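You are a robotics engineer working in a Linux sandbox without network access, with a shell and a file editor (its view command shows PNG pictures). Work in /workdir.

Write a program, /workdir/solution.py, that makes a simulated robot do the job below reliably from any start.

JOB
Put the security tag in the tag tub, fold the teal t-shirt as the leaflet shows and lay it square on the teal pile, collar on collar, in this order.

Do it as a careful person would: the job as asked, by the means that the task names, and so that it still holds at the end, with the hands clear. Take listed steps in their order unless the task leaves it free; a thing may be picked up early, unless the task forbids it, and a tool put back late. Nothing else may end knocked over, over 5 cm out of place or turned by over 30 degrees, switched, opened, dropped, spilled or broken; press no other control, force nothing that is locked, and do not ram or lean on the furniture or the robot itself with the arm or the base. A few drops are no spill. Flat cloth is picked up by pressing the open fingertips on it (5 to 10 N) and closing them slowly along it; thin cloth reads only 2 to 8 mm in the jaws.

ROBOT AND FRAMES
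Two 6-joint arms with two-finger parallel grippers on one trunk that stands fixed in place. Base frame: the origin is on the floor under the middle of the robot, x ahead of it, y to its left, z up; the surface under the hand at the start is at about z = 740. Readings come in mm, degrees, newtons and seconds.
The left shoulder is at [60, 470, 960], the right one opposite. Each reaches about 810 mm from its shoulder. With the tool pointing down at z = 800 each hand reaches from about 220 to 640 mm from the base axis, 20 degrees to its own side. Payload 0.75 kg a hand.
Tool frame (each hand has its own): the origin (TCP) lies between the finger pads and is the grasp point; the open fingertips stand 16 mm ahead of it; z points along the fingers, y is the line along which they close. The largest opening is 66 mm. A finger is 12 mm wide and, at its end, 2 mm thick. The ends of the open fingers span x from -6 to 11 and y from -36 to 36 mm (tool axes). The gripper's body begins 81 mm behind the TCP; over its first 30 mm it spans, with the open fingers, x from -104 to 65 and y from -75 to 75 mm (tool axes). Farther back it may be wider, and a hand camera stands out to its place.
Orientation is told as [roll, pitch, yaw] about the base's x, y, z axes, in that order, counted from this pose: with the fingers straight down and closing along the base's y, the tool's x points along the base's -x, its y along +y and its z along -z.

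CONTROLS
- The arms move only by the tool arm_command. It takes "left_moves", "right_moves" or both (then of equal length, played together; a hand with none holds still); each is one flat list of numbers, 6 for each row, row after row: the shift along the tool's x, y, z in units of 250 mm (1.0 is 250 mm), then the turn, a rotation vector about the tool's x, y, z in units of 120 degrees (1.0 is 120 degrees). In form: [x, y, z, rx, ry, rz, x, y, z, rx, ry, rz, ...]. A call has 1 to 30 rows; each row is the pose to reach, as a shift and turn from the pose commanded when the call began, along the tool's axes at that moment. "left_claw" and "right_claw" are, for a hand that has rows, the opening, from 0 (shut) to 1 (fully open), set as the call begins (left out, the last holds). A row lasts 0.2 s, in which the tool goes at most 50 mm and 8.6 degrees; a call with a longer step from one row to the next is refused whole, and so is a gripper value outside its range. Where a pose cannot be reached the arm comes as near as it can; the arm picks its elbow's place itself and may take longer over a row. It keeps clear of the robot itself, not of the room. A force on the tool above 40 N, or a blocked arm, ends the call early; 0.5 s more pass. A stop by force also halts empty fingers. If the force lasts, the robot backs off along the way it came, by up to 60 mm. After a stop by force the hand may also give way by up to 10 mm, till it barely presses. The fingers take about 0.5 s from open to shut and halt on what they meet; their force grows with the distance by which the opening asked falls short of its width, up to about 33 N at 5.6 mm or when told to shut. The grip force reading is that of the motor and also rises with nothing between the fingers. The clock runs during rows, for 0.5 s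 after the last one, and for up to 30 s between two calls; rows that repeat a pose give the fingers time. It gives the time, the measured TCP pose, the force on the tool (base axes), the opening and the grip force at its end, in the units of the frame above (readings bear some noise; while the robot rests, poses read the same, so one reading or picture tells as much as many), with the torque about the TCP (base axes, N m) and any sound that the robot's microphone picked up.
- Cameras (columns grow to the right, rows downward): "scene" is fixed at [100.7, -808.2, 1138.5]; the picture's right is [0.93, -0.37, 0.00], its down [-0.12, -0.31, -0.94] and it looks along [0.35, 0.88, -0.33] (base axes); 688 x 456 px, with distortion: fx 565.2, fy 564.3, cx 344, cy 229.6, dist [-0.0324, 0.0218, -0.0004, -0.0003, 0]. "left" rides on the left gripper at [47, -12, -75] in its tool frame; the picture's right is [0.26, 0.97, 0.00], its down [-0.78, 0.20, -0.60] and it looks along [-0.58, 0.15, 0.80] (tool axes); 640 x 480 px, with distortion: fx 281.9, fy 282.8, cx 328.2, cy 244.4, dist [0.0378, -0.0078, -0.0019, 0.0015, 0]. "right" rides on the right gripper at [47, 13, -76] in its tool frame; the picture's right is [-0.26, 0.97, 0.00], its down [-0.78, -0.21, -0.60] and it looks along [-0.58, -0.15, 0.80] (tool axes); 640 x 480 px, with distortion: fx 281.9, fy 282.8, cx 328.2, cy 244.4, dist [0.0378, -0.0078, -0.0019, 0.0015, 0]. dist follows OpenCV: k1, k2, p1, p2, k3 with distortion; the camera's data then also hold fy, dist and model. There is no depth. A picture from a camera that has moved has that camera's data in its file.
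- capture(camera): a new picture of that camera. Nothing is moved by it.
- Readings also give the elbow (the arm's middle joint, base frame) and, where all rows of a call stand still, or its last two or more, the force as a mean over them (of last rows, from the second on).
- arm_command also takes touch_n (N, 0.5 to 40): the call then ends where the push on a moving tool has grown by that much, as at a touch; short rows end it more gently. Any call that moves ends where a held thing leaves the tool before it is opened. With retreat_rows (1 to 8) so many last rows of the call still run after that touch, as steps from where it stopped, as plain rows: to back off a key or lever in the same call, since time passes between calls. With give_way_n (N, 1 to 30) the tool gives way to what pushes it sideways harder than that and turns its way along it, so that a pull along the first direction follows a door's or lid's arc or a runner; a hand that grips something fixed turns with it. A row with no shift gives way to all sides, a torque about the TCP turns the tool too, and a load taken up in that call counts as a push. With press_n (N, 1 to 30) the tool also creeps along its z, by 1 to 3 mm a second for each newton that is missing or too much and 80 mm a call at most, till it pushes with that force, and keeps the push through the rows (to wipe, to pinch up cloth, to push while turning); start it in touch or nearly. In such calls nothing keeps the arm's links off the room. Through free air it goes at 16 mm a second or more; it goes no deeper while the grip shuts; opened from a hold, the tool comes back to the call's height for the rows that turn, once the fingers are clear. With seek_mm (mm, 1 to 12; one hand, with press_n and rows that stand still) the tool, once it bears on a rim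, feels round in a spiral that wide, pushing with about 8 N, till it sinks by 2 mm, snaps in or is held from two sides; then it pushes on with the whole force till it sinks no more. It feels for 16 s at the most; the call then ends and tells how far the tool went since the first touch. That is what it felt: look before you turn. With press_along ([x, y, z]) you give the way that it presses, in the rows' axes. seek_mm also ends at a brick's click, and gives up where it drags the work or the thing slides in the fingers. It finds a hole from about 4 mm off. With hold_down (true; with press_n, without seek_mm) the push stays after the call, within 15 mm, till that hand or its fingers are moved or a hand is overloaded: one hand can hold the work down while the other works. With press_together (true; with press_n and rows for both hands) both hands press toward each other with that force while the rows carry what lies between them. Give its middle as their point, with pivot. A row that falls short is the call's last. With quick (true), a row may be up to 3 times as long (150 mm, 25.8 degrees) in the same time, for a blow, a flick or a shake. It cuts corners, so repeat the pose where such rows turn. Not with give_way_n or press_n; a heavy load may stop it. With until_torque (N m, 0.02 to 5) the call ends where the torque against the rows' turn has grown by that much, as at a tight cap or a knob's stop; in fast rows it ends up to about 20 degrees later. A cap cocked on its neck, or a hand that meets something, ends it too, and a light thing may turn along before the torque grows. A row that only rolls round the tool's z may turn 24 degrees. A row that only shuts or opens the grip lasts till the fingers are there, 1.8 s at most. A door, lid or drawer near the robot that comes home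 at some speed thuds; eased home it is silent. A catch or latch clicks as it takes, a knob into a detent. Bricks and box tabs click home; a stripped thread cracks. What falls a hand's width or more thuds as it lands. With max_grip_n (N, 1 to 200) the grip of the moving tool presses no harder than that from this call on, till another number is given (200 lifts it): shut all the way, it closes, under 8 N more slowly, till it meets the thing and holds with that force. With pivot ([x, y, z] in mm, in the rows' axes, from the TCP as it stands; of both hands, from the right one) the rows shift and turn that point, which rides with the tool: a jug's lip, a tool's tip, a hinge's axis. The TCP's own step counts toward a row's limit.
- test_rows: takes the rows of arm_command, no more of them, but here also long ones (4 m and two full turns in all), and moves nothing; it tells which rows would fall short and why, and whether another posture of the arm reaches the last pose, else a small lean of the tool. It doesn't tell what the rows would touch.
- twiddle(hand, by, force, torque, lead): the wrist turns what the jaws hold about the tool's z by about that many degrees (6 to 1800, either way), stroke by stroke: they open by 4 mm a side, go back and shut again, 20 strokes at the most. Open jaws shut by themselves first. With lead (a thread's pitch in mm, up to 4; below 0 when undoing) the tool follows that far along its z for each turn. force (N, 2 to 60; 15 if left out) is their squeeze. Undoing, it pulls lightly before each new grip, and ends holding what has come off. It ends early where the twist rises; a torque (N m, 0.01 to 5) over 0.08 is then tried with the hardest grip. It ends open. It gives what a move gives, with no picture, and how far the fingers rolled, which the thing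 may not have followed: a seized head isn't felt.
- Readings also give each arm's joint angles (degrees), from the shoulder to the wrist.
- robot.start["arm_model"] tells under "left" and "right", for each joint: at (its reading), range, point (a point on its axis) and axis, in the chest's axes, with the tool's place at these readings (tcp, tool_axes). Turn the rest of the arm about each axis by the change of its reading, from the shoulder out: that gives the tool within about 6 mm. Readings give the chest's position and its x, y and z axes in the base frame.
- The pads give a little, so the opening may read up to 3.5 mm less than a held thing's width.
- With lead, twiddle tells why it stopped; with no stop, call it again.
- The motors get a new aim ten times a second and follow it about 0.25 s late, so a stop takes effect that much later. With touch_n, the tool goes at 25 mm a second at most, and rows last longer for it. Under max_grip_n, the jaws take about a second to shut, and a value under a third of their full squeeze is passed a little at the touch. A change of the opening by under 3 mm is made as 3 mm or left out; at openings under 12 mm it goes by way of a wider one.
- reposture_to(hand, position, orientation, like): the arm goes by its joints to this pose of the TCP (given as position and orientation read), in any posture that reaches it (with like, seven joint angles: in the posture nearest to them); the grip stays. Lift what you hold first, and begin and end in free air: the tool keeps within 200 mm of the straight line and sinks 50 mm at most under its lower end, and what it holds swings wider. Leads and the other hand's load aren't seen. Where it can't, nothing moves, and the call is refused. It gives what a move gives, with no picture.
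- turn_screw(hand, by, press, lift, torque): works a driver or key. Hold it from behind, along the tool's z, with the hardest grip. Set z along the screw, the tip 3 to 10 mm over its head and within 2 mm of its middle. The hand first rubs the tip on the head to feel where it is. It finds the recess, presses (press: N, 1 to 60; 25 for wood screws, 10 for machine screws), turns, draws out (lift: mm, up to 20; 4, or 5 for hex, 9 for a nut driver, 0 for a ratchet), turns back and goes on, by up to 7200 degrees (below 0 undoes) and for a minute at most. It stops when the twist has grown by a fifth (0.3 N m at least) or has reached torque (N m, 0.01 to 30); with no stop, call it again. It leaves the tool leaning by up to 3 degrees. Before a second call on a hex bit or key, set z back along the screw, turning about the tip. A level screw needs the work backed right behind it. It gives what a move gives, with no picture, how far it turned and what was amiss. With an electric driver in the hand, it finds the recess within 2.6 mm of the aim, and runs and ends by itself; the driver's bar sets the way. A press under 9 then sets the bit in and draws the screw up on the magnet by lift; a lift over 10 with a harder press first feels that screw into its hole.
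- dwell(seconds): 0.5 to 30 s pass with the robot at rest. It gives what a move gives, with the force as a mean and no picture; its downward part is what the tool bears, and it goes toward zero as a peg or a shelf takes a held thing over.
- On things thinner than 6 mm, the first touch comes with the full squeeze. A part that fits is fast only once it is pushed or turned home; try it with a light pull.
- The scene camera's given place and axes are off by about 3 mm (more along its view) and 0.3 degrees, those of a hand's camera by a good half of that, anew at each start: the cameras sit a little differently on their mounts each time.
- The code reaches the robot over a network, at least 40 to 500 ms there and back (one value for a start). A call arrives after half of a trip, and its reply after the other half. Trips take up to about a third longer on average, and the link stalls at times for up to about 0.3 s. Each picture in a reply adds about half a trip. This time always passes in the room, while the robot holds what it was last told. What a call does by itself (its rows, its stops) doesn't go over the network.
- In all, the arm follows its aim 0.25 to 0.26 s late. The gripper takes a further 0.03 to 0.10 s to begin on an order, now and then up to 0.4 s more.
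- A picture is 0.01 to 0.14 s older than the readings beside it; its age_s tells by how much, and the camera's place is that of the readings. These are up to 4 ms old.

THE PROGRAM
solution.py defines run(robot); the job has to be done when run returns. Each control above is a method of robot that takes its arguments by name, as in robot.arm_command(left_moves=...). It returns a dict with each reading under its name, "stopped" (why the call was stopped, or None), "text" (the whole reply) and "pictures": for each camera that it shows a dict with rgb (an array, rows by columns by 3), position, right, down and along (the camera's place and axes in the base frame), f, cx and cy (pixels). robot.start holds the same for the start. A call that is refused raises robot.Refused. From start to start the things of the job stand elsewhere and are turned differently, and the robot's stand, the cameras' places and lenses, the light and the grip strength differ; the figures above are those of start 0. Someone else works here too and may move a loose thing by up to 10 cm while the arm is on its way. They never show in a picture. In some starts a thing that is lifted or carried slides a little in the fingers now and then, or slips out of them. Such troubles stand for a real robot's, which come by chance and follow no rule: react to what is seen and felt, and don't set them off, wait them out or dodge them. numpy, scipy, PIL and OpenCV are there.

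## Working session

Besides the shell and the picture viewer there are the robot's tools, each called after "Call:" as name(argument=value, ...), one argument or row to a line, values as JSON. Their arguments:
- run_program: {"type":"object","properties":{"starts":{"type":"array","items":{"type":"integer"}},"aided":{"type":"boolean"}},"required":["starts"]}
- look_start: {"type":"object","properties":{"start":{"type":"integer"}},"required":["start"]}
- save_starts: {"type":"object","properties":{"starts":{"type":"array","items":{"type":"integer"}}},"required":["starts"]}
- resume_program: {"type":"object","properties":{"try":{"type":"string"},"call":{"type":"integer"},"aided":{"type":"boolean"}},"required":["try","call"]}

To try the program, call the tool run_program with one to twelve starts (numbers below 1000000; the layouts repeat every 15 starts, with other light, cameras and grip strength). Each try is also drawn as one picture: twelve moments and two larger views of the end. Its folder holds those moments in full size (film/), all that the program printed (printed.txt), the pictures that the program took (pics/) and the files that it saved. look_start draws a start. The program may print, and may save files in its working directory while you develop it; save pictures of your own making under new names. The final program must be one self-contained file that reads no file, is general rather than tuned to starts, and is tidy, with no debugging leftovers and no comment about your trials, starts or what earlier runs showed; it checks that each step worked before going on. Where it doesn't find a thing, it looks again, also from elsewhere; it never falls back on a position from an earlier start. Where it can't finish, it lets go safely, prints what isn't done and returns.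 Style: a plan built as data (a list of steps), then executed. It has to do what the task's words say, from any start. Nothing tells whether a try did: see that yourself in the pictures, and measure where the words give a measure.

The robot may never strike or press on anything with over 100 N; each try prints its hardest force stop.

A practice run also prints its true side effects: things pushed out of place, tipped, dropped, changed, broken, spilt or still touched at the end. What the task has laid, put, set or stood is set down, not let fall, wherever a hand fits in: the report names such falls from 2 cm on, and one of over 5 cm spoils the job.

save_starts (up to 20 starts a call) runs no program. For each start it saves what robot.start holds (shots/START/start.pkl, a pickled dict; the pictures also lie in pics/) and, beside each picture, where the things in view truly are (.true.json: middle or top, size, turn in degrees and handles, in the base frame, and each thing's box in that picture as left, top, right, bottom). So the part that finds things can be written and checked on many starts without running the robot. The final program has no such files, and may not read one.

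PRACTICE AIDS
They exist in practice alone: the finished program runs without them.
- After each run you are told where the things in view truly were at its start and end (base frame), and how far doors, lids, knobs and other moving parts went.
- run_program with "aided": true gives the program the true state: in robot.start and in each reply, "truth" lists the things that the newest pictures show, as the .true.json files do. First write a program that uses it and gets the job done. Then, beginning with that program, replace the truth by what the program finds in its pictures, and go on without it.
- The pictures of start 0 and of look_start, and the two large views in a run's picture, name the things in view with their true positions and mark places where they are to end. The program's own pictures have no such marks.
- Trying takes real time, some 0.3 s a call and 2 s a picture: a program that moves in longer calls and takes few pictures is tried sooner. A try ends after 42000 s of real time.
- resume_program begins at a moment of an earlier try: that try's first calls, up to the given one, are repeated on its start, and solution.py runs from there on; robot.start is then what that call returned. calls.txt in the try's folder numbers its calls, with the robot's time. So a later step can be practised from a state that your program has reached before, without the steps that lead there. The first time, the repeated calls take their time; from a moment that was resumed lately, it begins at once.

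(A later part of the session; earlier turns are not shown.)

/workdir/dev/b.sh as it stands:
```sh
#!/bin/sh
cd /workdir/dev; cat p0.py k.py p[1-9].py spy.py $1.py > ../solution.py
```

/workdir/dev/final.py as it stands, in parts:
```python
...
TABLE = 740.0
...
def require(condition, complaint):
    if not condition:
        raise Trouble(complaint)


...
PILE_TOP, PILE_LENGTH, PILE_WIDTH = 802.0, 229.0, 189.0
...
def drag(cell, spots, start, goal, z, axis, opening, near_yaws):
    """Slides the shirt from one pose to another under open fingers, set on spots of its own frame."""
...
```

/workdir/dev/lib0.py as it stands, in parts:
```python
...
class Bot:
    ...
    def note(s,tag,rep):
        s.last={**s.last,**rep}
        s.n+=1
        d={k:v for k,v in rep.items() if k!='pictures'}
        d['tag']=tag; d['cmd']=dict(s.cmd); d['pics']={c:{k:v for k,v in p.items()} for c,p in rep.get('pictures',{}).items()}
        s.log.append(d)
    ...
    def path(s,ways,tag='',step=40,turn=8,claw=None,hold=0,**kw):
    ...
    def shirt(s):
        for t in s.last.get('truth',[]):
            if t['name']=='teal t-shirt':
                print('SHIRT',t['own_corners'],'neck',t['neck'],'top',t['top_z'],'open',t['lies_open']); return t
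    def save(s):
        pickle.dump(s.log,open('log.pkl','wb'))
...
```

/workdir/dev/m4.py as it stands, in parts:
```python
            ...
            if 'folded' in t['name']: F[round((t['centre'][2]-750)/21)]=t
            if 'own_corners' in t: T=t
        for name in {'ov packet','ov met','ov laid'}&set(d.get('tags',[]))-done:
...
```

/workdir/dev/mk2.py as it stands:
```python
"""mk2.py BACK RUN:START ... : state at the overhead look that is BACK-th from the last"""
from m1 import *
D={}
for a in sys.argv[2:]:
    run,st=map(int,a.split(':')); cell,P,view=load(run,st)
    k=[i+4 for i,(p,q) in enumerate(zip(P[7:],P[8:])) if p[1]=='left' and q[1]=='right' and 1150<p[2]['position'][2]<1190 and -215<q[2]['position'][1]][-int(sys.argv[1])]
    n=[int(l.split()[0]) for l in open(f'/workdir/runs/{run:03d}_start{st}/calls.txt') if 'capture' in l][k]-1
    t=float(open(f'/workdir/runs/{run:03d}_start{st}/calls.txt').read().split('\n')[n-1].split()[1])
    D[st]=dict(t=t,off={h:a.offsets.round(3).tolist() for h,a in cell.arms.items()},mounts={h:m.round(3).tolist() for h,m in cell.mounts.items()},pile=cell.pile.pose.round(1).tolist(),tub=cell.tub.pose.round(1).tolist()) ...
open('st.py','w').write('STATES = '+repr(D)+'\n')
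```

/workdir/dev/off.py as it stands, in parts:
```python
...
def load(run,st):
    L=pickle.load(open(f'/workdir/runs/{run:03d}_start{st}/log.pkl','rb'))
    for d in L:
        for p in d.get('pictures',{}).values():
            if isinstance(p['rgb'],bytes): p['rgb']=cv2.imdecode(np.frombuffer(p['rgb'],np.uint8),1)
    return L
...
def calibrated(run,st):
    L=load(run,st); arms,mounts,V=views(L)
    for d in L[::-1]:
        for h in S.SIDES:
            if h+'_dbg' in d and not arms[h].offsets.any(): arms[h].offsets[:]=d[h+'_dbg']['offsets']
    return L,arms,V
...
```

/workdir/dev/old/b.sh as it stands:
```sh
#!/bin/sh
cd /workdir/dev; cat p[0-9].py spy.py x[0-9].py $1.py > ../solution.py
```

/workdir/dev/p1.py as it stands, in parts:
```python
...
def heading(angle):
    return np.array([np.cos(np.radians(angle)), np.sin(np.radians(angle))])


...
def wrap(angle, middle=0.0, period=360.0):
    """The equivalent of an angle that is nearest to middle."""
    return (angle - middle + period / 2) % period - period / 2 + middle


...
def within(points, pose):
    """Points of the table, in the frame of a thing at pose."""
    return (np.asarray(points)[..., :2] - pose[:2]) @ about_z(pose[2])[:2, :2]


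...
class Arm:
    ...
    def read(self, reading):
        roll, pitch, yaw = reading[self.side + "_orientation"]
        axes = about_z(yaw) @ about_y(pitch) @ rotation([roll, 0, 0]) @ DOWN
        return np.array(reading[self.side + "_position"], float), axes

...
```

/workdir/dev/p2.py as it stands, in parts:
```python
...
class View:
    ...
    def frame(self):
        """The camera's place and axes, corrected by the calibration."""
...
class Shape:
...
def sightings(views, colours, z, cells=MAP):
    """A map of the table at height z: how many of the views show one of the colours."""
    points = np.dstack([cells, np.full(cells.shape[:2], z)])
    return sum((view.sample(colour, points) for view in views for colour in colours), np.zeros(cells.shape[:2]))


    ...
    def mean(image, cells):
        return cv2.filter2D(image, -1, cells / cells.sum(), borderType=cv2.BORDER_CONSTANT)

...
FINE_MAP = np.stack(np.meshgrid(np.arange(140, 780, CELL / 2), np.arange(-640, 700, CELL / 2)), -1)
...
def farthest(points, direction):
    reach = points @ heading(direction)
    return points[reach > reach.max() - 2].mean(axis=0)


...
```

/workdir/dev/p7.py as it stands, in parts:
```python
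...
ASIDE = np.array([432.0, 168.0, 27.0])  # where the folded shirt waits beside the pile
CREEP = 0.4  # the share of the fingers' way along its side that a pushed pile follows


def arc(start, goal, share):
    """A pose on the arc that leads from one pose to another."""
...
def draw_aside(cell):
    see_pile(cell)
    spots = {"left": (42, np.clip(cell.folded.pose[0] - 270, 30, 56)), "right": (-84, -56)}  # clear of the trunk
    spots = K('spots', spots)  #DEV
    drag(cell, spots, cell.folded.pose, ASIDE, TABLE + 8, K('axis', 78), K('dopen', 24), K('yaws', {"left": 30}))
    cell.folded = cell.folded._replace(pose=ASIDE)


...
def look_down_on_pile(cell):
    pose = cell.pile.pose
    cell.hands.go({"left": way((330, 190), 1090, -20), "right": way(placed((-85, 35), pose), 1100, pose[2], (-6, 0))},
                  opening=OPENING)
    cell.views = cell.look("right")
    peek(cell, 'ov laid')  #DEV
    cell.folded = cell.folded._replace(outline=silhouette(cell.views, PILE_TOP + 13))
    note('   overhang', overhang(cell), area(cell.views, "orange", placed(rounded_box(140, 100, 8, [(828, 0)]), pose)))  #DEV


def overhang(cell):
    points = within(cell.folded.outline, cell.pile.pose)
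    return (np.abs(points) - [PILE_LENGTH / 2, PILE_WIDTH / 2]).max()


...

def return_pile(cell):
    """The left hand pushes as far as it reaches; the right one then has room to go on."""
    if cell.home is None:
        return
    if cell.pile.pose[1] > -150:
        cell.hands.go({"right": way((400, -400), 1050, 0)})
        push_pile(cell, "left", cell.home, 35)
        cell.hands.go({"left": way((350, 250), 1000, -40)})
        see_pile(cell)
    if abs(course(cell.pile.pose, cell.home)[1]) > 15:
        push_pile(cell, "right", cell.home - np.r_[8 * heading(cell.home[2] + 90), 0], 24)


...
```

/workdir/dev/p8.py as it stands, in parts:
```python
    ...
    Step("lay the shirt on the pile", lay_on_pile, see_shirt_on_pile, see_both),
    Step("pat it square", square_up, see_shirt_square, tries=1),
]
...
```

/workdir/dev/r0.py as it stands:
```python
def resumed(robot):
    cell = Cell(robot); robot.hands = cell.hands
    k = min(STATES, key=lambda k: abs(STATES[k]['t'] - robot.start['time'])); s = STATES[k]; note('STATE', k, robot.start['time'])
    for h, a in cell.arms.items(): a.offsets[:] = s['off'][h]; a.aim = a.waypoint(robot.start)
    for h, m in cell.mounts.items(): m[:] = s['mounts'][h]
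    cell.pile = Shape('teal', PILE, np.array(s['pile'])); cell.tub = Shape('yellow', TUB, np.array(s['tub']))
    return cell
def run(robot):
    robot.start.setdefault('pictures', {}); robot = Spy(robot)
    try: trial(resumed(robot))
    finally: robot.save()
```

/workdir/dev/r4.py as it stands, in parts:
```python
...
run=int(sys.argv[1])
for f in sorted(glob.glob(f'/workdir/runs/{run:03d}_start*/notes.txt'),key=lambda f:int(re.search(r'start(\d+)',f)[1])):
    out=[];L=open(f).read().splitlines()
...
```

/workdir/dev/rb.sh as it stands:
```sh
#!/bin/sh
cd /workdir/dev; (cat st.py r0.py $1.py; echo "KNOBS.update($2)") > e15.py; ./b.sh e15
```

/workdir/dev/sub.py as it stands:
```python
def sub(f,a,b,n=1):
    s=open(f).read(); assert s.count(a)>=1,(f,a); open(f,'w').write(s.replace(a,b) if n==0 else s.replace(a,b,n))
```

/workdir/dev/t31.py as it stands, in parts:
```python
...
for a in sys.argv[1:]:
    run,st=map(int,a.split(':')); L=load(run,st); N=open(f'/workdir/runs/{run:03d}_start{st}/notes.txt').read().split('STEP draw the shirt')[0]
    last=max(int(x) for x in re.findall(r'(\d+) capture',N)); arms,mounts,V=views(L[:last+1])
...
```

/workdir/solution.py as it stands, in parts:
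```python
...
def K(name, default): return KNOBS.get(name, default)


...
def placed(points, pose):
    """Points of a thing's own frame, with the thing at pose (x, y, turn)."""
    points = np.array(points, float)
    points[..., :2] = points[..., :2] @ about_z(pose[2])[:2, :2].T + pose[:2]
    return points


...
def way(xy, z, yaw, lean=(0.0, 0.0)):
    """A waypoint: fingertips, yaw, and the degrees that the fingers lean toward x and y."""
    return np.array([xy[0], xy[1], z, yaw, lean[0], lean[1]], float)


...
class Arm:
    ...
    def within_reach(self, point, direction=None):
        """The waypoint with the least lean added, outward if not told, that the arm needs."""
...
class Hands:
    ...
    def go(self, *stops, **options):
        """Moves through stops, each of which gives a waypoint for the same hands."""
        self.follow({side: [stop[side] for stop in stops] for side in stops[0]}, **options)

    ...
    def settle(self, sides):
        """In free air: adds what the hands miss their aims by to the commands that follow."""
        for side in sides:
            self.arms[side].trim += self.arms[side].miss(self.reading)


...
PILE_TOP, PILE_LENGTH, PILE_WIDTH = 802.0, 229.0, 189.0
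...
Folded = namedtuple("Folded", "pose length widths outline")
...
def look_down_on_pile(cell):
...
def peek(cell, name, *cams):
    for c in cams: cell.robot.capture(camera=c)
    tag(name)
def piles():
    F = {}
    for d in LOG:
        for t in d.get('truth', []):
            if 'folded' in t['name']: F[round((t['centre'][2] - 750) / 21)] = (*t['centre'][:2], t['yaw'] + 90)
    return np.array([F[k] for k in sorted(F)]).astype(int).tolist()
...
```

View /workdir/dev/z.png

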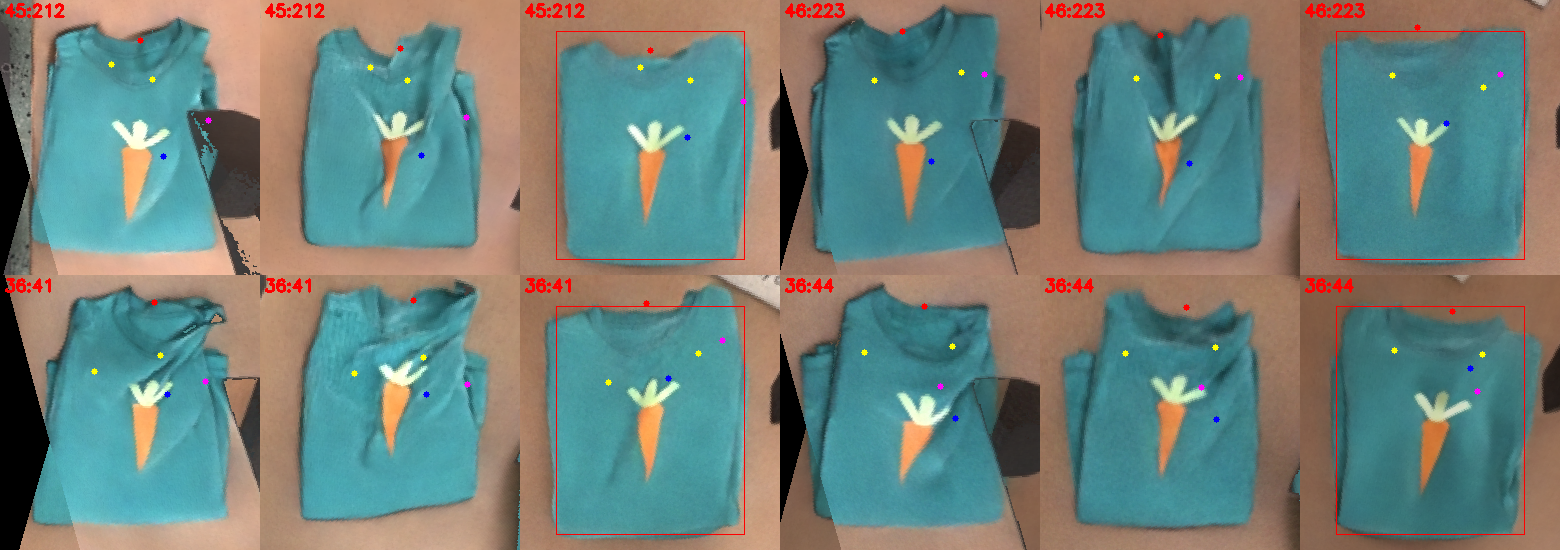

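Call:
resume_program(
  try="036_start30",
  call=93,
  aided=true,
)

```text
start 30: the program ran to its end; ended at 236 s after 47 calls; force stops 0; side effects: wj pile was pushed out of place; picture: runs/047_start30/film.png
truly, at the start (base frame, mm): security tag middle [411.0, 321.0, 751.0], turned -129.0 degrees; tag tub top [371.0, -288.0, 744.0], turned -61.0 degrees; teal t-shirt middle [501.0, 142.0, 744.0], its own corners (two of the hem, then the upper outer ends) [[294.0, 305.0, 745.0], [593.0, 162.0, 747.0], [618.0, -115.0, 743.0], [543.0, 382.0, 741.0]], the middle of its top edge [666.0, 147.0, 742.0], 75% lying open; tag tub middle [371.0, -288.0, 760.0], turned -61.0 degrees; folded teal t-shirt middle [610.0, -310.0, 792.0], turned -62.0 degrees; folded teal t-shirt middle [612.0, -307.0, 771.0], turned -61.0 degrees; folded teal t-shirt middle [611.0, -316.0, 750.0], turned -64.0 degrees
truly, at the end (base frame, mm): security tag middle [368.0, -286.0, 755.0], turned 167.0 degrees; tag tub top [371.0, -288.0, 744.0], turned -61.0 degrees; teal t-shirt middle [465.0, -106.0, 814.0], its own corners (two of the hem, then the upper outer ends) [[501.0, -44.0, 814.0], [546.0, -113.0, 815.0], [520.0, -113.0, 812.0], [496.0, 13.0, 804.0]], the middle of its top edge [575.0, -56.0, 804.0], 32% lying open; folded teal t-shirt middle [472.0, -103.0, 792.0], turned -48.0 degrees; folded teal t-shirt middle [472.0, -103.0, 771.0], turned -46.0 degrees; folded teal t-shirt middle [471.0, -108.0, 750.0], turned -48.0 degrees; tag tub middle [371.0, -288.0, 760.0], turned -61.0 degrees
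```

Call:
resume_program(
  try="036_start41",
  call=100,
  aided=true,
)

```text
start 41: the program ran to its end; ended at 275 s after 47 calls; force stops 0; side effects: wj pile was pushed out of place; picture: runs/048_start41/film.png
truly, at the start (base frame, mm): security tag middle [233.0, 430.0, 751.0], turned 63.0 degrees; tag tub top [236.0, -293.0, 744.0], turned -90.0 degrees; teal t-shirt middle [433.0, 118.0, 744.0], its own corners (two of the hem, then the upper outer ends) [[203.0, 247.0, 744.0], [521.0, 151.0, 747.0], [585.0, -119.0, 743.0], [439.0, 362.0, 741.0]], the middle of its top edge [596.0, 147.0, 742.0], 75% lying open; folded teal t-shirt middle [433.0, -312.0, 792.0], turned -90.0 degrees; folded teal t-shirt middle [441.0, -307.0, 771.0], turned -89.0 degrees; tag tub middle [236.0, -293.0, 760.0], turned -90.0 degrees; folded teal t-shirt middle [433.0, -315.0, 750.0], turned -92.0 degrees; folding leaflet middle [724.0, -41.0, 873.0], turned -95.0 degrees
truly, at the end (base frame, mm): security tag middle [227.0, -296.0, 755.0], turned 49.0 degrees; tag tub top [236.0, -293.0, 744.0], turned -90.0 degrees; teal t-shirt middle [402.0, -101.0, 814.0], its own corners (two of the hem, then the upper outer ends) [[433.0, -42.0, 816.0], [485.0, -146.0, 809.0], [487.0, -129.0, 810.0], [474.0, -62.0, 808.0]], the middle of its top edge [519.0, -66.0, 798.0], 32% lying open; folded teal t-shirt middle [405.0, -98.0, 792.0], turned -68.0 degrees; folded teal t-shirt middle [408.0, -98.0, 771.0], turned -66.0 degrees; folded teal t-shirt middle [405.0, -103.0, 750.0], turned -68.0 degrees; tag tub middle [236.0, -293.0, 760.0], turned -90.0 degrees
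```

Call:
resume_program(
  try="036_start44",
  call=107,
  aided=true,
)

```text
start 44: the program ran to its end; ended at 271 s after 47 calls; force stops 0; side effects: wj pile was pushed out of place; picture: runs/049_start44/film.png
truly, at the start (base frame, mm): security tag middle [354.0, 405.0, 751.0], turned -120.0 degrees; tag tub top [256.0, -289.0, 744.0], turned -67.0 degrees; teal t-shirt middle [443.0, 178.0, 744.0], its own corners (two of the hem, then the upper outer ends) [[223.0, 324.0, 746.0], [533.0, 205.0, 747.0], [580.0, -69.0, 743.0], [465.0, 421.0, 741.0]], the middle of its top edge [608.0, 196.0, 742.0], 75% lying open; tag tub middle [256.0, -289.0, 760.0], turned -67.0 degrees; folded teal t-shirt middle [476.0, -328.0, 792.0], turned -97.0 degrees; folded teal t-shirt middle [482.0, -329.0, 771.0], turned -96.0 degrees; folded teal t-shirt middle [475.0, -337.0, 750.0], turned -99.0 degrees; folding leaflet middle [742.0, 158.0, 873.0], turned -97.0 degrees
truly, at the end (base frame, mm): security tag middle [247.0, -286.0, 755.0], turned -22.0 degrees; teal t-shirt middle [433.0, -111.0, 815.0], its own corners (two of the hem, then the upper outer ends) [[475.0, -31.0, 810.0], [527.0, -130.0, 811.0], [485.0, -131.0, 808.0], [489.0, -121.0, 824.0]], the middle of its top edge [539.0, -63.0, 804.0], 30% lying open; folded teal t-shirt middle [433.0, -101.0, 792.0], turned -58.0 degrees; folded teal t-shirt middle [435.0, -100.0, 771.0], turned -56.0 degrees; folded teal t-shirt middle [434.0, -106.0, 750.0], turned -58.0 degrees; tag tub middle [256.0, -289.0, 760.0], turned -67.0 degrees
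```

```bash
cd /workdir/dev && cat > m5.py <<'E'
"""predictors before the lay against the laid result"""
from off import *
import re,os
R=[]
for run in map(int,sys.argv[1:]):
  for f in sorted(glob.glob(f'/workdir/runs/{run:03d}_start*')):
    st=int(f.split('start')[1]); c=f'/tmp/m5_{run}_{st}.npy'
    if not os.path.exists(c):
        N=open(f+'/notes.txt').read()
        if '#### ov laid' not in N: continue
        L,arms,V=calibrated(run,st); F={}
        m=re.findall(r'\n   packet \[(.*?)\] (\S+) \[(.*?)\]',N)[-1]; P0=np.array(m[0].split(),float); r=[float(m[1]),*map(float,m[2].split())]
        for d in L:
            for t in d.get('truth',[]):
                if 'folded' in t['name']: F[round((t['centre'][2]-750)/21)]=t
                if 'own_corners' in t: T=t
            if 'ov met' in d.get('tags',[]):
                v=[v for v in V if v.cam=='left' and v.n<=d['n']][-1]; o=S.sightings([v],['orange'],770,S.FINE_MAP)>0; p=S.own(S.FINE_MAP[o],P0); p=p[(np.abs(p)<[85,50]).all(1)]
                r=r[:3]+[*p.mean(0),*S.own(np.array(T['neck'],float),P0)]
            if 'ov laid' in d.get('tags',[]):
                P=np.array([*F[2]['centre'][:2],F[2]['yaw']+90]); C=S.own(np.array(T['corners']+[T['neck']],float),P); k=C[:4][np.argsort(np.arctan2(C[:4,1],C[:4,0]))]
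                r+=[*C[4],k[1,0],k[2,0],k[1,1],k[2,1],k[0,0],k[3,0]]; break
        np.save(c,r)
    R.append([run,st,*np.load(c)])
R=np.array(R); names='len wb wf cu cv nu0 nv0 | nu nv RFu LFu RFv LFv RBu LBu'.replace('| ','').split()
X=R[:,2:].copy()
for run in set(R[:,0]): print(int(run),dict(zip(names,np.nanmean(X[R[:,0]==run],0).round().tolist()))); X[R[:,0]==run]-=np.nanmean(X[R[:,0]==run],0)
X=X[~np.isnan(X).any(1)]; X[:,3]+=X[:,0]/2; X[:,5]+=X[:,0]/2
print('sd',dict(zip(names,X.std(0).round(1).tolist()))); np.set_printoptions(precision=2); print(names[7:])
for i in range(7): print(names[i],np.corrcoef(X.T)[i,7:],'slope',(np.cov(X.T)[i,7:]/np.cov(X.T)[i,i]))
E
python3 m5.py 35 36 38; python3 m4.py 47:30 48:41 49:44
```

```text
35 {'len': 226.0, 'wb': 186.0, 'wf': 185.0, 'cu': -21.0, 'cv': 4.0, 'nu0': 108.0, 'nv0': 7.0, 'nu': 112.0, 'nv': 10.0, 'RFu': 114.0, 'LFu': 96.0, 'RFv': -87.0, 'LFv': 106.0, 'RBu': -99.0, 'LBu': -109.0}
36 {'len': 222.0, 'wb': 183.0, 'wf': 184.0, 'cu': -18.0, 'cv': 2.0, 'nu0': 107.0, 'nv0': -1.0, 'nu': 109.0, 'nv': -6.0, 'RFu': 104.0, 'LFu': 100.0, 'RFv': -99.0, 'LFv': 91.0, 'RBu': -107.0, 'LBu': -106.0}
38 {'len': 226.0, 'wb': 178.0, 'wf': 174.0, 'cu': -19.0, 'cv': 1.0, 'nu0': 106.0, 'nv0': -2.0, 'nu': 112.0, 'nv': -0.0, 'RFu': 110.0, 'LFu': 102.0, 'RFv': -92.0, 'LFv': 91.0, 'RBu': -104.0, 'LBu': -107.0}
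sd {'len': 5.4, 'wb': 6.8, 'wf': 8.1, 'cu': 5.5, 'cv': 4.4, 'nu0': 9.5, 'nv0': 10.0, 'nu': 5.2, 'nv': 10.7, 'RFu': 9.0, 'LFu': 7.4, 'RFv': 11.3, 'LFv': 8.5, 'RBu': 3.3, 'LBu': 5.9}
['nu', 'nv', 'RFu', 'LFu', 'RFv', 'LFv', 'RBu', 'LBu']
len [ 0.43 -0.11  0.22  0.43 -0.14 -0.24 -0.23  0.13] slope [ 0.42 -0.23  0.36  0.59 -0.3  -0.39 -0.14  0.14]
wb [ 0.35 -0.1   0.19  0.16 -0.19  0.21  0.03  0.18] slope [ 0.27 -0.16  0.25  0.18 -0.32  0.27  0.01  0.15]
wf [-0.18 -0.01 -0.12 -0.18 -0.16  0.13 -0.06  0.18] slope [-0.12 -0.01 -0.13 -0.17 -0.23  0.13 -0.03  0.13]
cu [ 0.63  0.22  0.67  0.32  0.22  0.05  0.27 -0.14] slope [ 0.6   0.42  1.1   0.43  0.45  0.07  0.16 -0.15]
cv [ 0.15  0.34  0.22  0.31  0.19 -0.11  0.14  0.2 ] slope [ 0.18  0.83  0.45  0.51  0.48 -0.21  0.11  0.26]
nu0 [ 0.52 -0.25  0.07  0.58 -0.42 -0.33 -0.29  0.38] slope [ 0.29 -0.28  0.07  0.45 -0.5  -0.3  -0.1   0.24]
nv0 [-0.11  0.57  0.2  -0.22  0.3   0.13  0.15 -0.07] slope [-0.06  0.61  0.18 -0.16  0.33  0.11  0.05 -0.04]
47:30 corners [-117  -90] [  92 -114] [100  99] [-101   90] neck [108. -34.] top 33.0
48:41 corners [-107  -93] [118 -85] [103 103] [-108   92] neck [118. -13.] top 35.0
49:44 corners [-112  -81] [  93 -118] [113  70] [-98  83] neck [110. -24.] top 37.0
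```

View /workdir/dev/z.png

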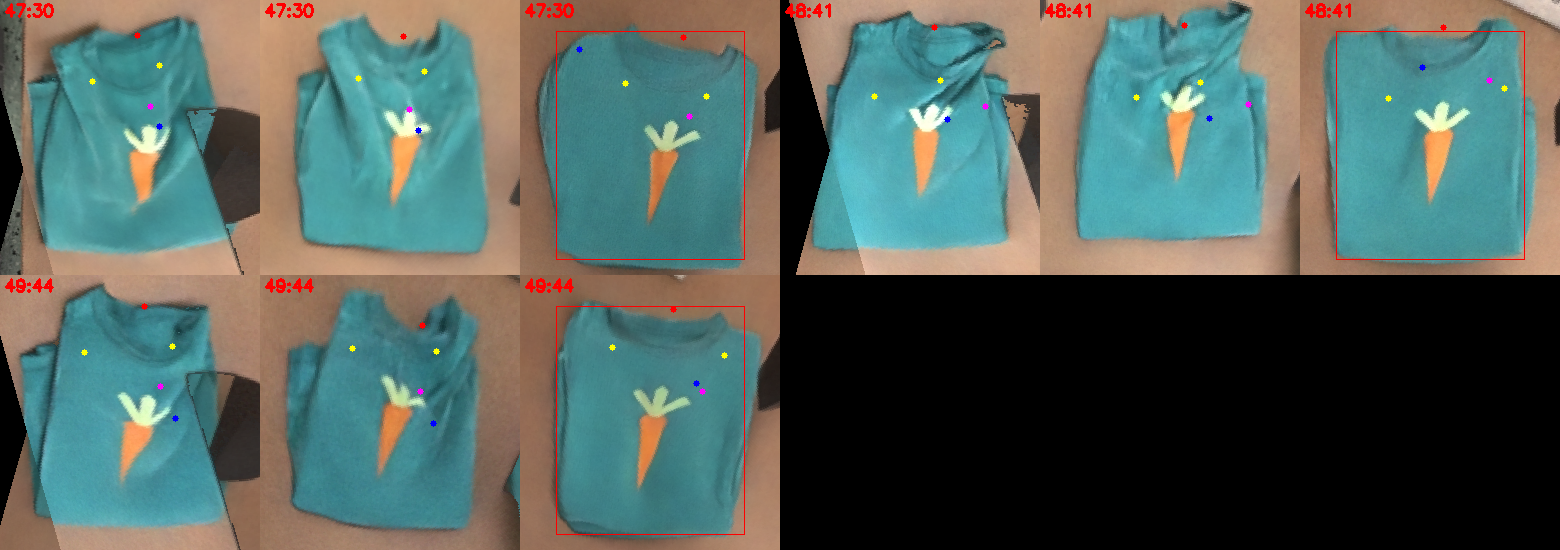

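```bash
cd /workdir/dev && cat > m6.py <<'E'
"""lateral story of the halving"""
from off import *
import re,os
for run in map(int,sys.argv[1:]):
  for f in sorted(glob.glob(f'/workdir/runs/{run:03d}_start*')):
    st=int(f.split('start')[1]); N=open(f+'/notes.txt').read()
    if '#### ov laid' not in N: continue
    m=re.findall(r'\n   strip \[(.*?)\] (\S+) \[(.*?)\]',N)[-1]; P=np.array(m[0].split(),float); W=np.array(m[2].split(),float)
    def at(name):
        T=N.split('#### '+name)[0]; a=re.findall(r'SHIRT (\[\[.*?\]\]) neck (\[.*?\])',T)[-1]; C=S.own(np.array(eval(a[0])+[eval(a[1])]),P); return np.array([C[:2].mean(0),C[4]])
    s=at('ov strip'); h=re.findall(r"hem (\S+) (\S+) (\S+) aside (\S+) end (\S+)",N)[-1]; e=re.findall(r"held.*\{'left': np.float64\((\S+)\), 'right': np.float64\((\S+)\)\}",N)[-1]
    k=re.findall(r'\n   packet \[(.*?)\] (\S+) \[(.*?)\]',N)[0]; r=np.load(f'/tmp/m5_{run}_{st}.npy')
    print(run,st,'P',P.round(),'W',W.round(),'edges',np.array(e,float).round(),'neck v',round(s[1,1]),'| hem dv',[round(at(n)[0,1]-s[0,1]) for n in('drawn','chest up','chest down','ov packet')],'aside',round(float(h[3])),'| neck v',[round(at(n)[1,1]) for n in('chest down','ov packet')],'nu-hu',round(at('ov packet')[0,0]-at('ov packet')[1,0]),'turn',round(S.wrap(float(k[0].split()[2])-P[2],0,180)),'| laid',r[7:9].round())
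E
python3 m6.py 36 38 35
```

```text
36 30 P [347.  89. -90.] W [186. 170.] edges [-83.  83.] neck v 0 | hem dv [2, 0, -1, -2] aside 4 | neck v [16, 16] nu-hu 38 turn 3 | laid [108. -30.]
36 31 P [346. 114. -91.] W [177. 160.] edges [-75.  79.] neck v 1 | hem dv [4, 1, 2, 3] aside 3 | neck v [3, -1] nu-hu 37 turn 3 | laid [102.   4.]
36 32 P [348. 114. -91.] W [182. 164.] edges [-79.  80.] neck v 3 | hem dv [-10, -12, -10, -11] aside -8 | neck v [-7, -7] nu-hu 59 turn 0 | laid [108.  -5.]
36 37 P [337. 117. -90.] W [198. 174.] edges [-83.  85.] neck v 10 | hem dv [-22, -24, -19, -19] aside -22 | neck v [-14, -14] nu-hu 30 turn 0 | laid [113.  -0.]
36 38 P [352. 108. -96.] W [187. 156.] edges [-73.  75.] neck v 5 | hem dv [7, 5, 12, 13] aside 5 | neck v [15, 26] nu-hu 27 turn -4 | laid [98.  0.]
36 39 P [351. 111. -92.] W [205. 181.] edges [-84.  86.] neck v 5 | hem dv [6, 3, 8, 7] aside 9 | neck v [19, 7] nu-hu 40 turn 6 | laid [111.  -4.]
36 40 P [347. 114. -93.] W [182. 171.] edges [-79.  84.] neck v -3 | hem dv [-6, -7, -3, -3] aside -5 | neck v [-8, -9] nu-hu 64 turn 4 | laid [116.  -6.]
36 41 P [350. 119. -94.] W [187. 168.] edges [-81.  79.] neck v 16 | hem dv [-18, -20, -22, -23] aside -13 | neck v [9, 3] nu-hu 63 turn 1 | laid [117.   4.]
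36 42 P [350. 113. -93.] W [185. 172.] edges [-85.  82.] neck v 0 | hem dv [-15, -17, -14, -15] aside -13 | neck v [-15, -21] nu-hu 41 turn 1 | laid [102.   1.]
36 44 P [350. 116. -93.] W [186. 161.] edges [-74.  79.] neck v 3 | hem dv [-2, -4, -6, -6] aside 1 | neck v [17, 15] nu-hu 44 turn 8 | laid [108. -23.]
36 49 P [348. 116. -95.] W [179. 165.] edges [-82.  82.] neck v 3 | hem dv [1, -1, 3, 4] aside 2 | neck v [7, 4] nu-hu 56 turn -3 | laid [117. -11.]
38 36 P [349. 121. -95.] W [181. 159.] edges [-75.  77.] neck v 8 | hem dv [4, 2, 2, 2] aside 3 | neck v [18, 17] nu-hu 42 turn 2 | laid [117.  -7.]
38 43 P [352. 116. -92.] W [189. 176.] edges [-84.  87.] neck v 11 | hem dv [1, 0, 1, 0] aside -4 | neck v [7, 2] nu-hu 52 turn 1 | laid [113.  -6.]
38 45 P [353. 119. -92.] W [181. 173.] edges [-82.  84.] neck v 9 | hem dv [-4, -6, -6, -6] aside -5 | neck v [0, 1] nu-hu 60 turn -3 | laid [116.  -9.]
38 46 P [348. 101. -93.] W [177. 166.] edges [-78.  81.] neck v -2 | hem dv [-8, -10, -7, -5] aside -7 | neck v [-8, -2] nu-hu 38 turn 1 | laid [114.  10.]
38 47 P [341. 110. -92.] W [175. 174.] edges [-83.  84.] neck v 8 | hem dv [-11, -13, -19, -18] aside -8 | neck v [-4, -6] nu-hu 52 turn 2 | laid [106.  -6.]
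38 48 P [350. 116. -95.] W [187. 157.] edges [-70.  75.] neck v 6 | hem dv [9, 6, 7, 7] aside 9 | neck v [7, 22] nu-hu 54 turn 0 | laid [119.  -7.]
38 50 P [348. 121. -91.] W [178. 163.] edges [-79.  80.] neck v 14 | hem dv [-2, -4, -4, -5] aside -2 | neck v [11, 9] nu-hu 48 turn 2 | laid [110.  -7.]
38 52 P [334. 119. -89.] W [186. 172.] edges [-81.  83.] neck v 11 | hem dv [-18, -21, -21, -20] aside -18 | neck v [-5, -17] nu-hu 64 turn 5 | laid [121.  -0.]
38 53 P [339. 107. -90.] W [182. 162.] edges [-77.  77.] neck v -6 | hem dv [0, -2, -3, -3] aside 0 | neck v [-4, -20] nu-hu 38 turn 5 | laid [107. -15.]
38 54 P [353. 111. -94.] W [171. 164.] edges [-76.  79.] neck v 0 | hem dv [3, 0, 7, 7] aside 4 | neck v [6, 13] nu-hu 35 turn 1 | laid [107.  15.]
38 55 P [348. 117. -94.] W [182. 166.] edges [-80.  83.] neck v 6 | hem dv [2, 0, 5, 4] aside 1 | neck v [4, 6] nu-hu 42 turn -4 | laid [110.  13.]
38 56 P [350. 103. -92.] W [180. 168.] edges [-80.  82.] neck v -1 | hem dv [-6, -7, -13, -15] aside -5 | neck v [-7, -7] nu-hu 25 turn 0 | laid [109.  17.]
35 15 P [349. 109. -93.] W [179. 166.] edges [-81.  81.] neck v 2 | hem dv [-5, -7, -2, -3] aside -8 | neck v [-5, 0] nu-hu 49 turn 0 | laid [111.   2.]
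35 17 P [356. 115. -91.] W [179. 168.] edges [-81.  79.] neck v -12 | hem dv [3, 3, 9, 9] aside 2 | neck v [0, -11] nu-hu 54 turn 0 | laid [110.  28.]
35 22 P [358. 116. -92.] W [190. 181.] edges [-86.  87.] neck v 5 | hem dv [-6, -8, 4, 3] aside -9 | neck v [-6, -11] nu-hu 65 turn -4 | laid [120.  11.]
35 24 P [352. 113. -92.] W [188. 181.] edges [-85.  86.] neck v -4 | hem dv [12, 11, 15, 15] aside 11 | neck v [6, -1] nu-hu 39 turn -4 | laid [103.  26.]
35 25 P [356. 118. -93.] W [188. 171.] edges [-79.  80.] neck v -6 | hem dv [-8, -9, -3, -3] aside -4 | neck v [3, -5] nu-hu 54 turn 6 | laid [109.   0.]
35 26 P [351. 119. -95.] W [192. 167.] edges [-79.  80.] neck v 14 | hem dv [-14, -16, -17, -17] aside -15 | neck v [0, 1] nu-hu 45 turn 2 | laid [116.   8.]
35 27 P [356. 119. -93.] W [197. 186.] edges [-88.  87.] neck v 1 | hem dv [-3, -5, -3, -4] aside -3 | neck v [1, -2] nu-hu 33 turn 0 | laid [116.  19.]
35 28 P [348. 109. -93.] W [181. 164.] edges [-79.  79.] neck v 5 | hem dv [-1, -3, 2, 2] aside -2 | neck v [-2, 1] nu-hu 31 turn -2 | laid [106. -12.]
35 29 P [353. 118. -96.] W [189. 177.] edges [-87.  87.] neck v 8 | hem dv [-6, -8, -1, 0] aside -7 | neck v [-3, 2] nu-hu 52 turn -2 | laid [114.   7.]
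35 33 P [351. 111. -93.] W [190. 175.] edges [-82.  82.] neck v 4 | hem dv [-9, -10, -7, -8] aside -8 | neck v [11, 2] nu-hu 36 turn 3 | laid [111.  -1.]
35 34 P [353. 119. -92.] W [194. 174.] edges [-83.  86.] neck v -3 | hem dv [-8, -11, -5, -3] aside -6 | neck v [-16, -17] nu-hu 48 turn 0 | laid [112.  15.]
35 35 P [345. 120. -92.] W [196. 181.] edges [-86.  89.] neck v 6 | hem dv [0, -2, 2, 3] aside 0 | neck v [4, 3] nu-hu 52 turn -3 | laid [118.  14.]
```

```bash
cd /workdir/dev && tail -2 ../runs/049_start44/calls.txt ../runs/047_start30/calls.txt 2>/dev/null || (tail -n2 ../runs/049_start44/calls.txt; tail -n2 ../runs/047_start30/calls.txt); grep "^   pile" ../runs/04[79]_*/notes.txt | cut -c1-90; cat > r15.py <<'E'
def trial(cell):
    hands = cell.hands; peek(cell, 'x', 'scene')
    pose = np.array([t for t in piles()][-1], float); cell.pile.values = pose.copy()
    cell.folded = Folded(pose, 229, 0, None); cell.laid = True
    for u, v, up, far in K('pulls', ()):
        def at(dv, z): return {'right': cell.arms['right'].within_reach(way(placed((u, v + dv), pose), PILE_TOP + z, pose[2] + K('pyaw', 90)))}
        hands.go(at(0, 120), at(0, 50), opening=K('popen', 30)); hands.settle(['right'])
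        hands.go(at(0, up), step=12); hands.go(at(far, up), step=10); hands.go(at(far, 90))
        look_down_on_pile(cell)
E
./rb.sh r15 "pulls=[(60,25,13,24)], pyaw=0"; sed -i "s/^    k = min(STATES.*/    k = 44 if robot.start['time'] > 255 else 30; s = STATES[k]/" ../solution.py
```

```text
153 271.1 s arm_command
154 271.2 s capture
139 235.8 s arm_command
140 235.8 s capture
../runs/047_start30/notes.txt:   pile [ 608.  -311.5   27.3] 273 [[611, -316, 26], [612, -
../runs/047_start30/notes.txt:   pile [ 608.  -311.9   27.2] 296 [[611, -316, 26], [612, -
../runs/047_start30/notes.txt:   pile [ 470.  -106.    42.4] 188 [[471, -108, 42], [472, -
../runs/049_start44/notes.txt:   pile [ 473.9 -325.    -7.9] 201 [[475, -337, -9], [482, -
../runs/049_start44/notes.txt:   pile [ 473.  -325.6   -7.7] 295 [[475, -337, -9], [482, -
../runs/049_start44/notes.txt:   pile [431.  -98.3  32.3] 175 [[434, -106, 32], [435, -100
```

Call:
resume_program(
  try="049_start44",
  call=154,
  aided=true,
)

```text
start 44: the program ran to its end; ended at 280 s after 7 calls; force stops 0; side effects: wj pile was pushed out of place; picture: runs/050_start44/film.png
truly, at the start (base frame, mm): security tag middle [354.0, 405.0, 751.0], turned -120.0 degrees; tag tub top [256.0, -289.0, 744.0], turned -67.0 degrees; teal t-shirt middle [443.0, 178.0, 744.0], its own corners (two of the hem, then the upper outer ends) [[223.0, 324.0, 746.0], [533.0, 205.0, 747.0], [580.0, -69.0, 743.0], [465.0, 421.0, 741.0]], the middle of its top edge [608.0, 196.0, 742.0], 75% lying open; tag tub middle [256.0, -289.0, 760.0], turned -67.0 degrees; folded teal t-shirt middle [476.0, -328.0, 792.0], turned -97.0 degrees; folded teal t-shirt middle [482.0, -329.0, 771.0], turned -96.0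 degrees; folded teal t-shirt middle [475.0, -337.0, 750.0], turned -99.0 degrees; folding leaflet middle [742.0, 158.0, 873.0], turned -97.0 degrees
truly, at the end (base frame, mm): security tag middle [247.0, -286.0, 755.0], turned -22.0 degrees; teal t-shirt middle [433.0, -106.0, 815.0], its own corners (two of the hem, then the upper outer ends) [[474.0, -18.0, 808.0], [529.0, -129.0, 811.0], [487.0, -130.0, 808.0], [490.0, -113.0, 826.0]], the middle of its top edge [537.0, -51.0, 803.0], 31% lying open; folded teal t-shirt middle [433.0, -101.0, 792.0], turned -58.0 degrees; folded teal t-shirt middle [435.0, -100.0, 771.0], turned -56.0 degrees; folded teal t-shirt middle [434.0, -106.0, 750.0], turned -58.0 degrees; tag tub middle [256.0, -289.0, 760.0], turned -67.0 degrees
```

Call:
resume_program(
  try="047_start30",
  call=140,
  aided=true,
)

```text
start 30: the program ran to its end; ended at 244 s after 7 calls; force stops 0; side effects: wj pile was pushed out of place; picture: runs/051_start30/film.png
truly, at the start (base frame, mm): security tag middle [411.0, 321.0, 751.0], turned -129.0 degrees; tag tub top [371.0, -288.0, 744.0], turned -61.0 degrees; teal t-shirt middle [501.0, 142.0, 744.0], its own corners (two of the hem, then the upper outer ends) [[294.0, 305.0, 745.0], [593.0, 162.0, 747.0], [618.0, -115.0, 743.0], [543.0, 382.0, 741.0]], the middle of its top edge [666.0, 147.0, 742.0], 75% lying open; tag tub middle [371.0, -288.0, 760.0], turned -61.0 degrees; folded teal t-shirt middle [610.0, -310.0, 792.0], turned -62.0 degrees; folded teal t-shirt middle [612.0, -307.0, 771.0], turned -61.0 degrees; folded teal t-shirt middle [611.0, -316.0, 750.0], turned -64.0 degrees
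truly, at the end (base frame, mm): security tag middle [368.0, -286.0, 755.0], turned 167.0 degrees; tag tub top [371.0, -288.0, 744.0], turned -61.0 degrees; teal t-shirt middle [463.0, -104.0, 813.0], its own corners (two of the hem, then the upper outer ends) [[496.0, -39.0, 811.0], [546.0, -111.0, 816.0], [519.0, -113.0, 812.0], [490.0, 18.0, 804.0]], the middle of its top edge [571.0, -53.0, 804.0], 32% lying open; folded teal t-shirt middle [472.0, -103.0, 792.0], turned -48.0 degrees; folded teal t-shirt middle [472.0, -103.0, 771.0], turned -46.0 degrees; folded teal t-shirt middle [471.0, -108.0, 750.0], turned -48.0 degrees; tag tub middle [371.0, -288.0, 760.0], turned -61.0 degrees
```

```bash
cd /workdir/dev && ls ../runs | tail -n2; python3 s16.py ov_laid 4 49:44 50:44 47:30 51:30; grep " r n=" ../runs/050_start44/notes.txt | cut -c1-150
```

```text
050_start44
051_start30
44 ov laid [-112  -81] [  93 -118] [113  70] [-98  83] neck [110. -24.] W 201 top 37.0 pile [ 433 -101   32] low [-2. -5.  0.]
44 ov laid [-110  -80] [ 104 -105] [113  83] [-99  82] neck [115. -13.] W 188 top 38.0 pile [ 433 -101   32] low [-2. -5.  0.]
30 ov laid [-117  -90] [  92 -114] [100  99] [-101   90] neck [108. -34.] W 213 top 33.0 pile [ 472 -103   42] low [-4. -3.  0.]
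30 ov laid [-116  -89] [  96 -111] [100  97] [-102   91] neck [107. -29.] W 208 top 32.0 pile [ 472 -103   42] low [-4. -3.  0.]
  2 t=273.8 w=4 r n=8 at=[468.3 -45.4 847.6  32.8   1.3   1. ] miss=[ 2.3 -2.7  4.3] F=[-16.7 -16.6  -1.2] g=30.0 gf=0.0 
  3 t=275.2 w=15 r n=4 at=[470.9 -48.2 815.2  32.1  -0.1   0.3] miss=[-0.3  0.3 -0.2] F=[-16.4 -16.2   1.4] g=30.0 gf=0.1 
  4 t=276.5 w=34 r n=3 at=[461.1 -29.4 816.3  31.7   1.1   1.3] miss=[-3.3  1.7 -1.3] F=[-15.1 -18.   -0.1] g=30.0 gf=0.0 
  5 t=277.7 w=53 r n=3 at=[459.6 -29.1 887.4  31.7   3.    3.4] miss=[-1.9  1.3  4.6] F=[ 9.5  7.8 -3.3] g=30.0 gf=0.0 
  6 t=279.8 w=55 r n=7 at=[ 344.  -117.6 1098.3   31.6   -6.1   -0.2] miss=[-1.7  1.2  1.7] F=[ 0.9 -1.2 -6.7] g=65.9 gf=0.0 
```

View /workdir/dev/z.png

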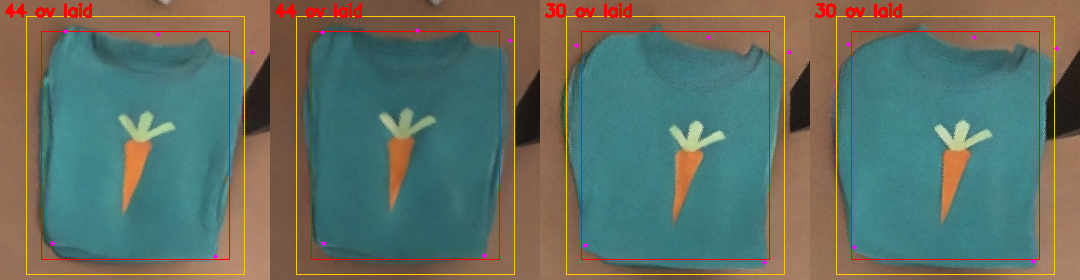

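```bash
cd /workdir/dev && cp p7.py p7_pat.txt && PYTHONPATH=. python3 - <<'E'
from sub import sub
import re
s=open('p7.py').read()
a=s.index('def overhang(cell):'); b=s.index('def return_pile(cell):')
s=s[:a]+'''def jut(cell):
    """Where the shirt juts out farthest over the pile, in the pile's frame."""
    points = within(cell.folded.outline, cell.pile.pose)
    return max(Jut((points @ heading(toward)).max() - size / 2, toward, farthest(points, toward))
               for toward, size in zip((0, 90, 180, 270), 2 * (PILE_LENGTH, PILE_WIDTH)))


def see_shirt_on_pile(cell):
    require(cell.laid, "the shirt is not on the pile")
    look_down_on_pile(cell)
    require(jut(cell).far < 60, "the shirt hangs off the pile")


def square_up(cell):
    """Draws in the edge that juts out most, with the fingertips on top of the shirt."""
    pose = cell.pile.pose
    for allowed in K('allowed', (7, 8, 10, 12)):
        far, toward, point = jut(cell)
        if far < allowed:
            return
        spot = np.clip(point - K('inside', 60) * heading(toward), (-70, -55), (65, 55))
        goal = pose - np.r_[(far + K('more', 4)) * heading(pose[2] + toward), 0]
        drag(cell, {"right": spot}, pose, goal, PILE_TOP + K('up', 17), toward + 90, 30, {})
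        look_down_on_pile(cell)


def see_shirt_square(cell):
    require(jut(cell).far < 15, f"the shirt juts out {jut(cell).far:.0f} mm over the pile")


'''+s[b:]
s=s.replace("note('   overhang', overhang(cell),","note('   overhang', jut(cell),")
s=s.replace("that a pushed pile follows\n","that a pushed pile follows\n\nJut = namedtuple(\"Jut\", \"far toward point\")\n")
open('p7.py','w').write(s)
sub('p7.py','''    spots = {"left": (42, np.clip(cell.folded.pose[0] - 270, 30, 56)), "right": (-84, -56)}  # clear of the trunk
    spots = K('spots', spots)  #DEV
    drag(cell, spots, cell.folded.pose, ASIDE, TABLE + 8, K('axis', 78), K('dopen', 24), K('yaws', {"left": 30}))''','''    spots = {"left": (48, -45), "right": (-88, 50)}
    drag(cell, spots, cell.folded.pose, ASIDE, TABLE + 8, 107, 24, {"left": 30})''')
sub('p8.py','"pat it square"','"stroke it square"')
sub('mk2.py',"\n    n=[int(l.split","\n    if sys.argv[1]=='1': k=next(i for i in range(k+5,len(P)) if P[i][1]=='right')-3\n    n=[int(l.split")
E
python3 mk2.py 1 42:212 42:223 36:30 36:44 35:17 35:24 29:27
cat > r15.py <<'E'
def trial(cell):
    peek(cell, 'x', 'scene', 'right')
    pose = np.array(piles()[-1], float); cell.pile.values = pose.copy()
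    cell.folded = Folded(pose, 229, 0, None); cell.laid = True
    see_shirt_on_pile(cell); square_up(cell)
E
./rb.sh r15 ""
```

```text
42 212 131 251.8
42 223 129 266.3
36 30 132 228.7
36 44 146 262.4
35 17 144 256.0
35 24 131 258.9
29 27 127 294.2
```

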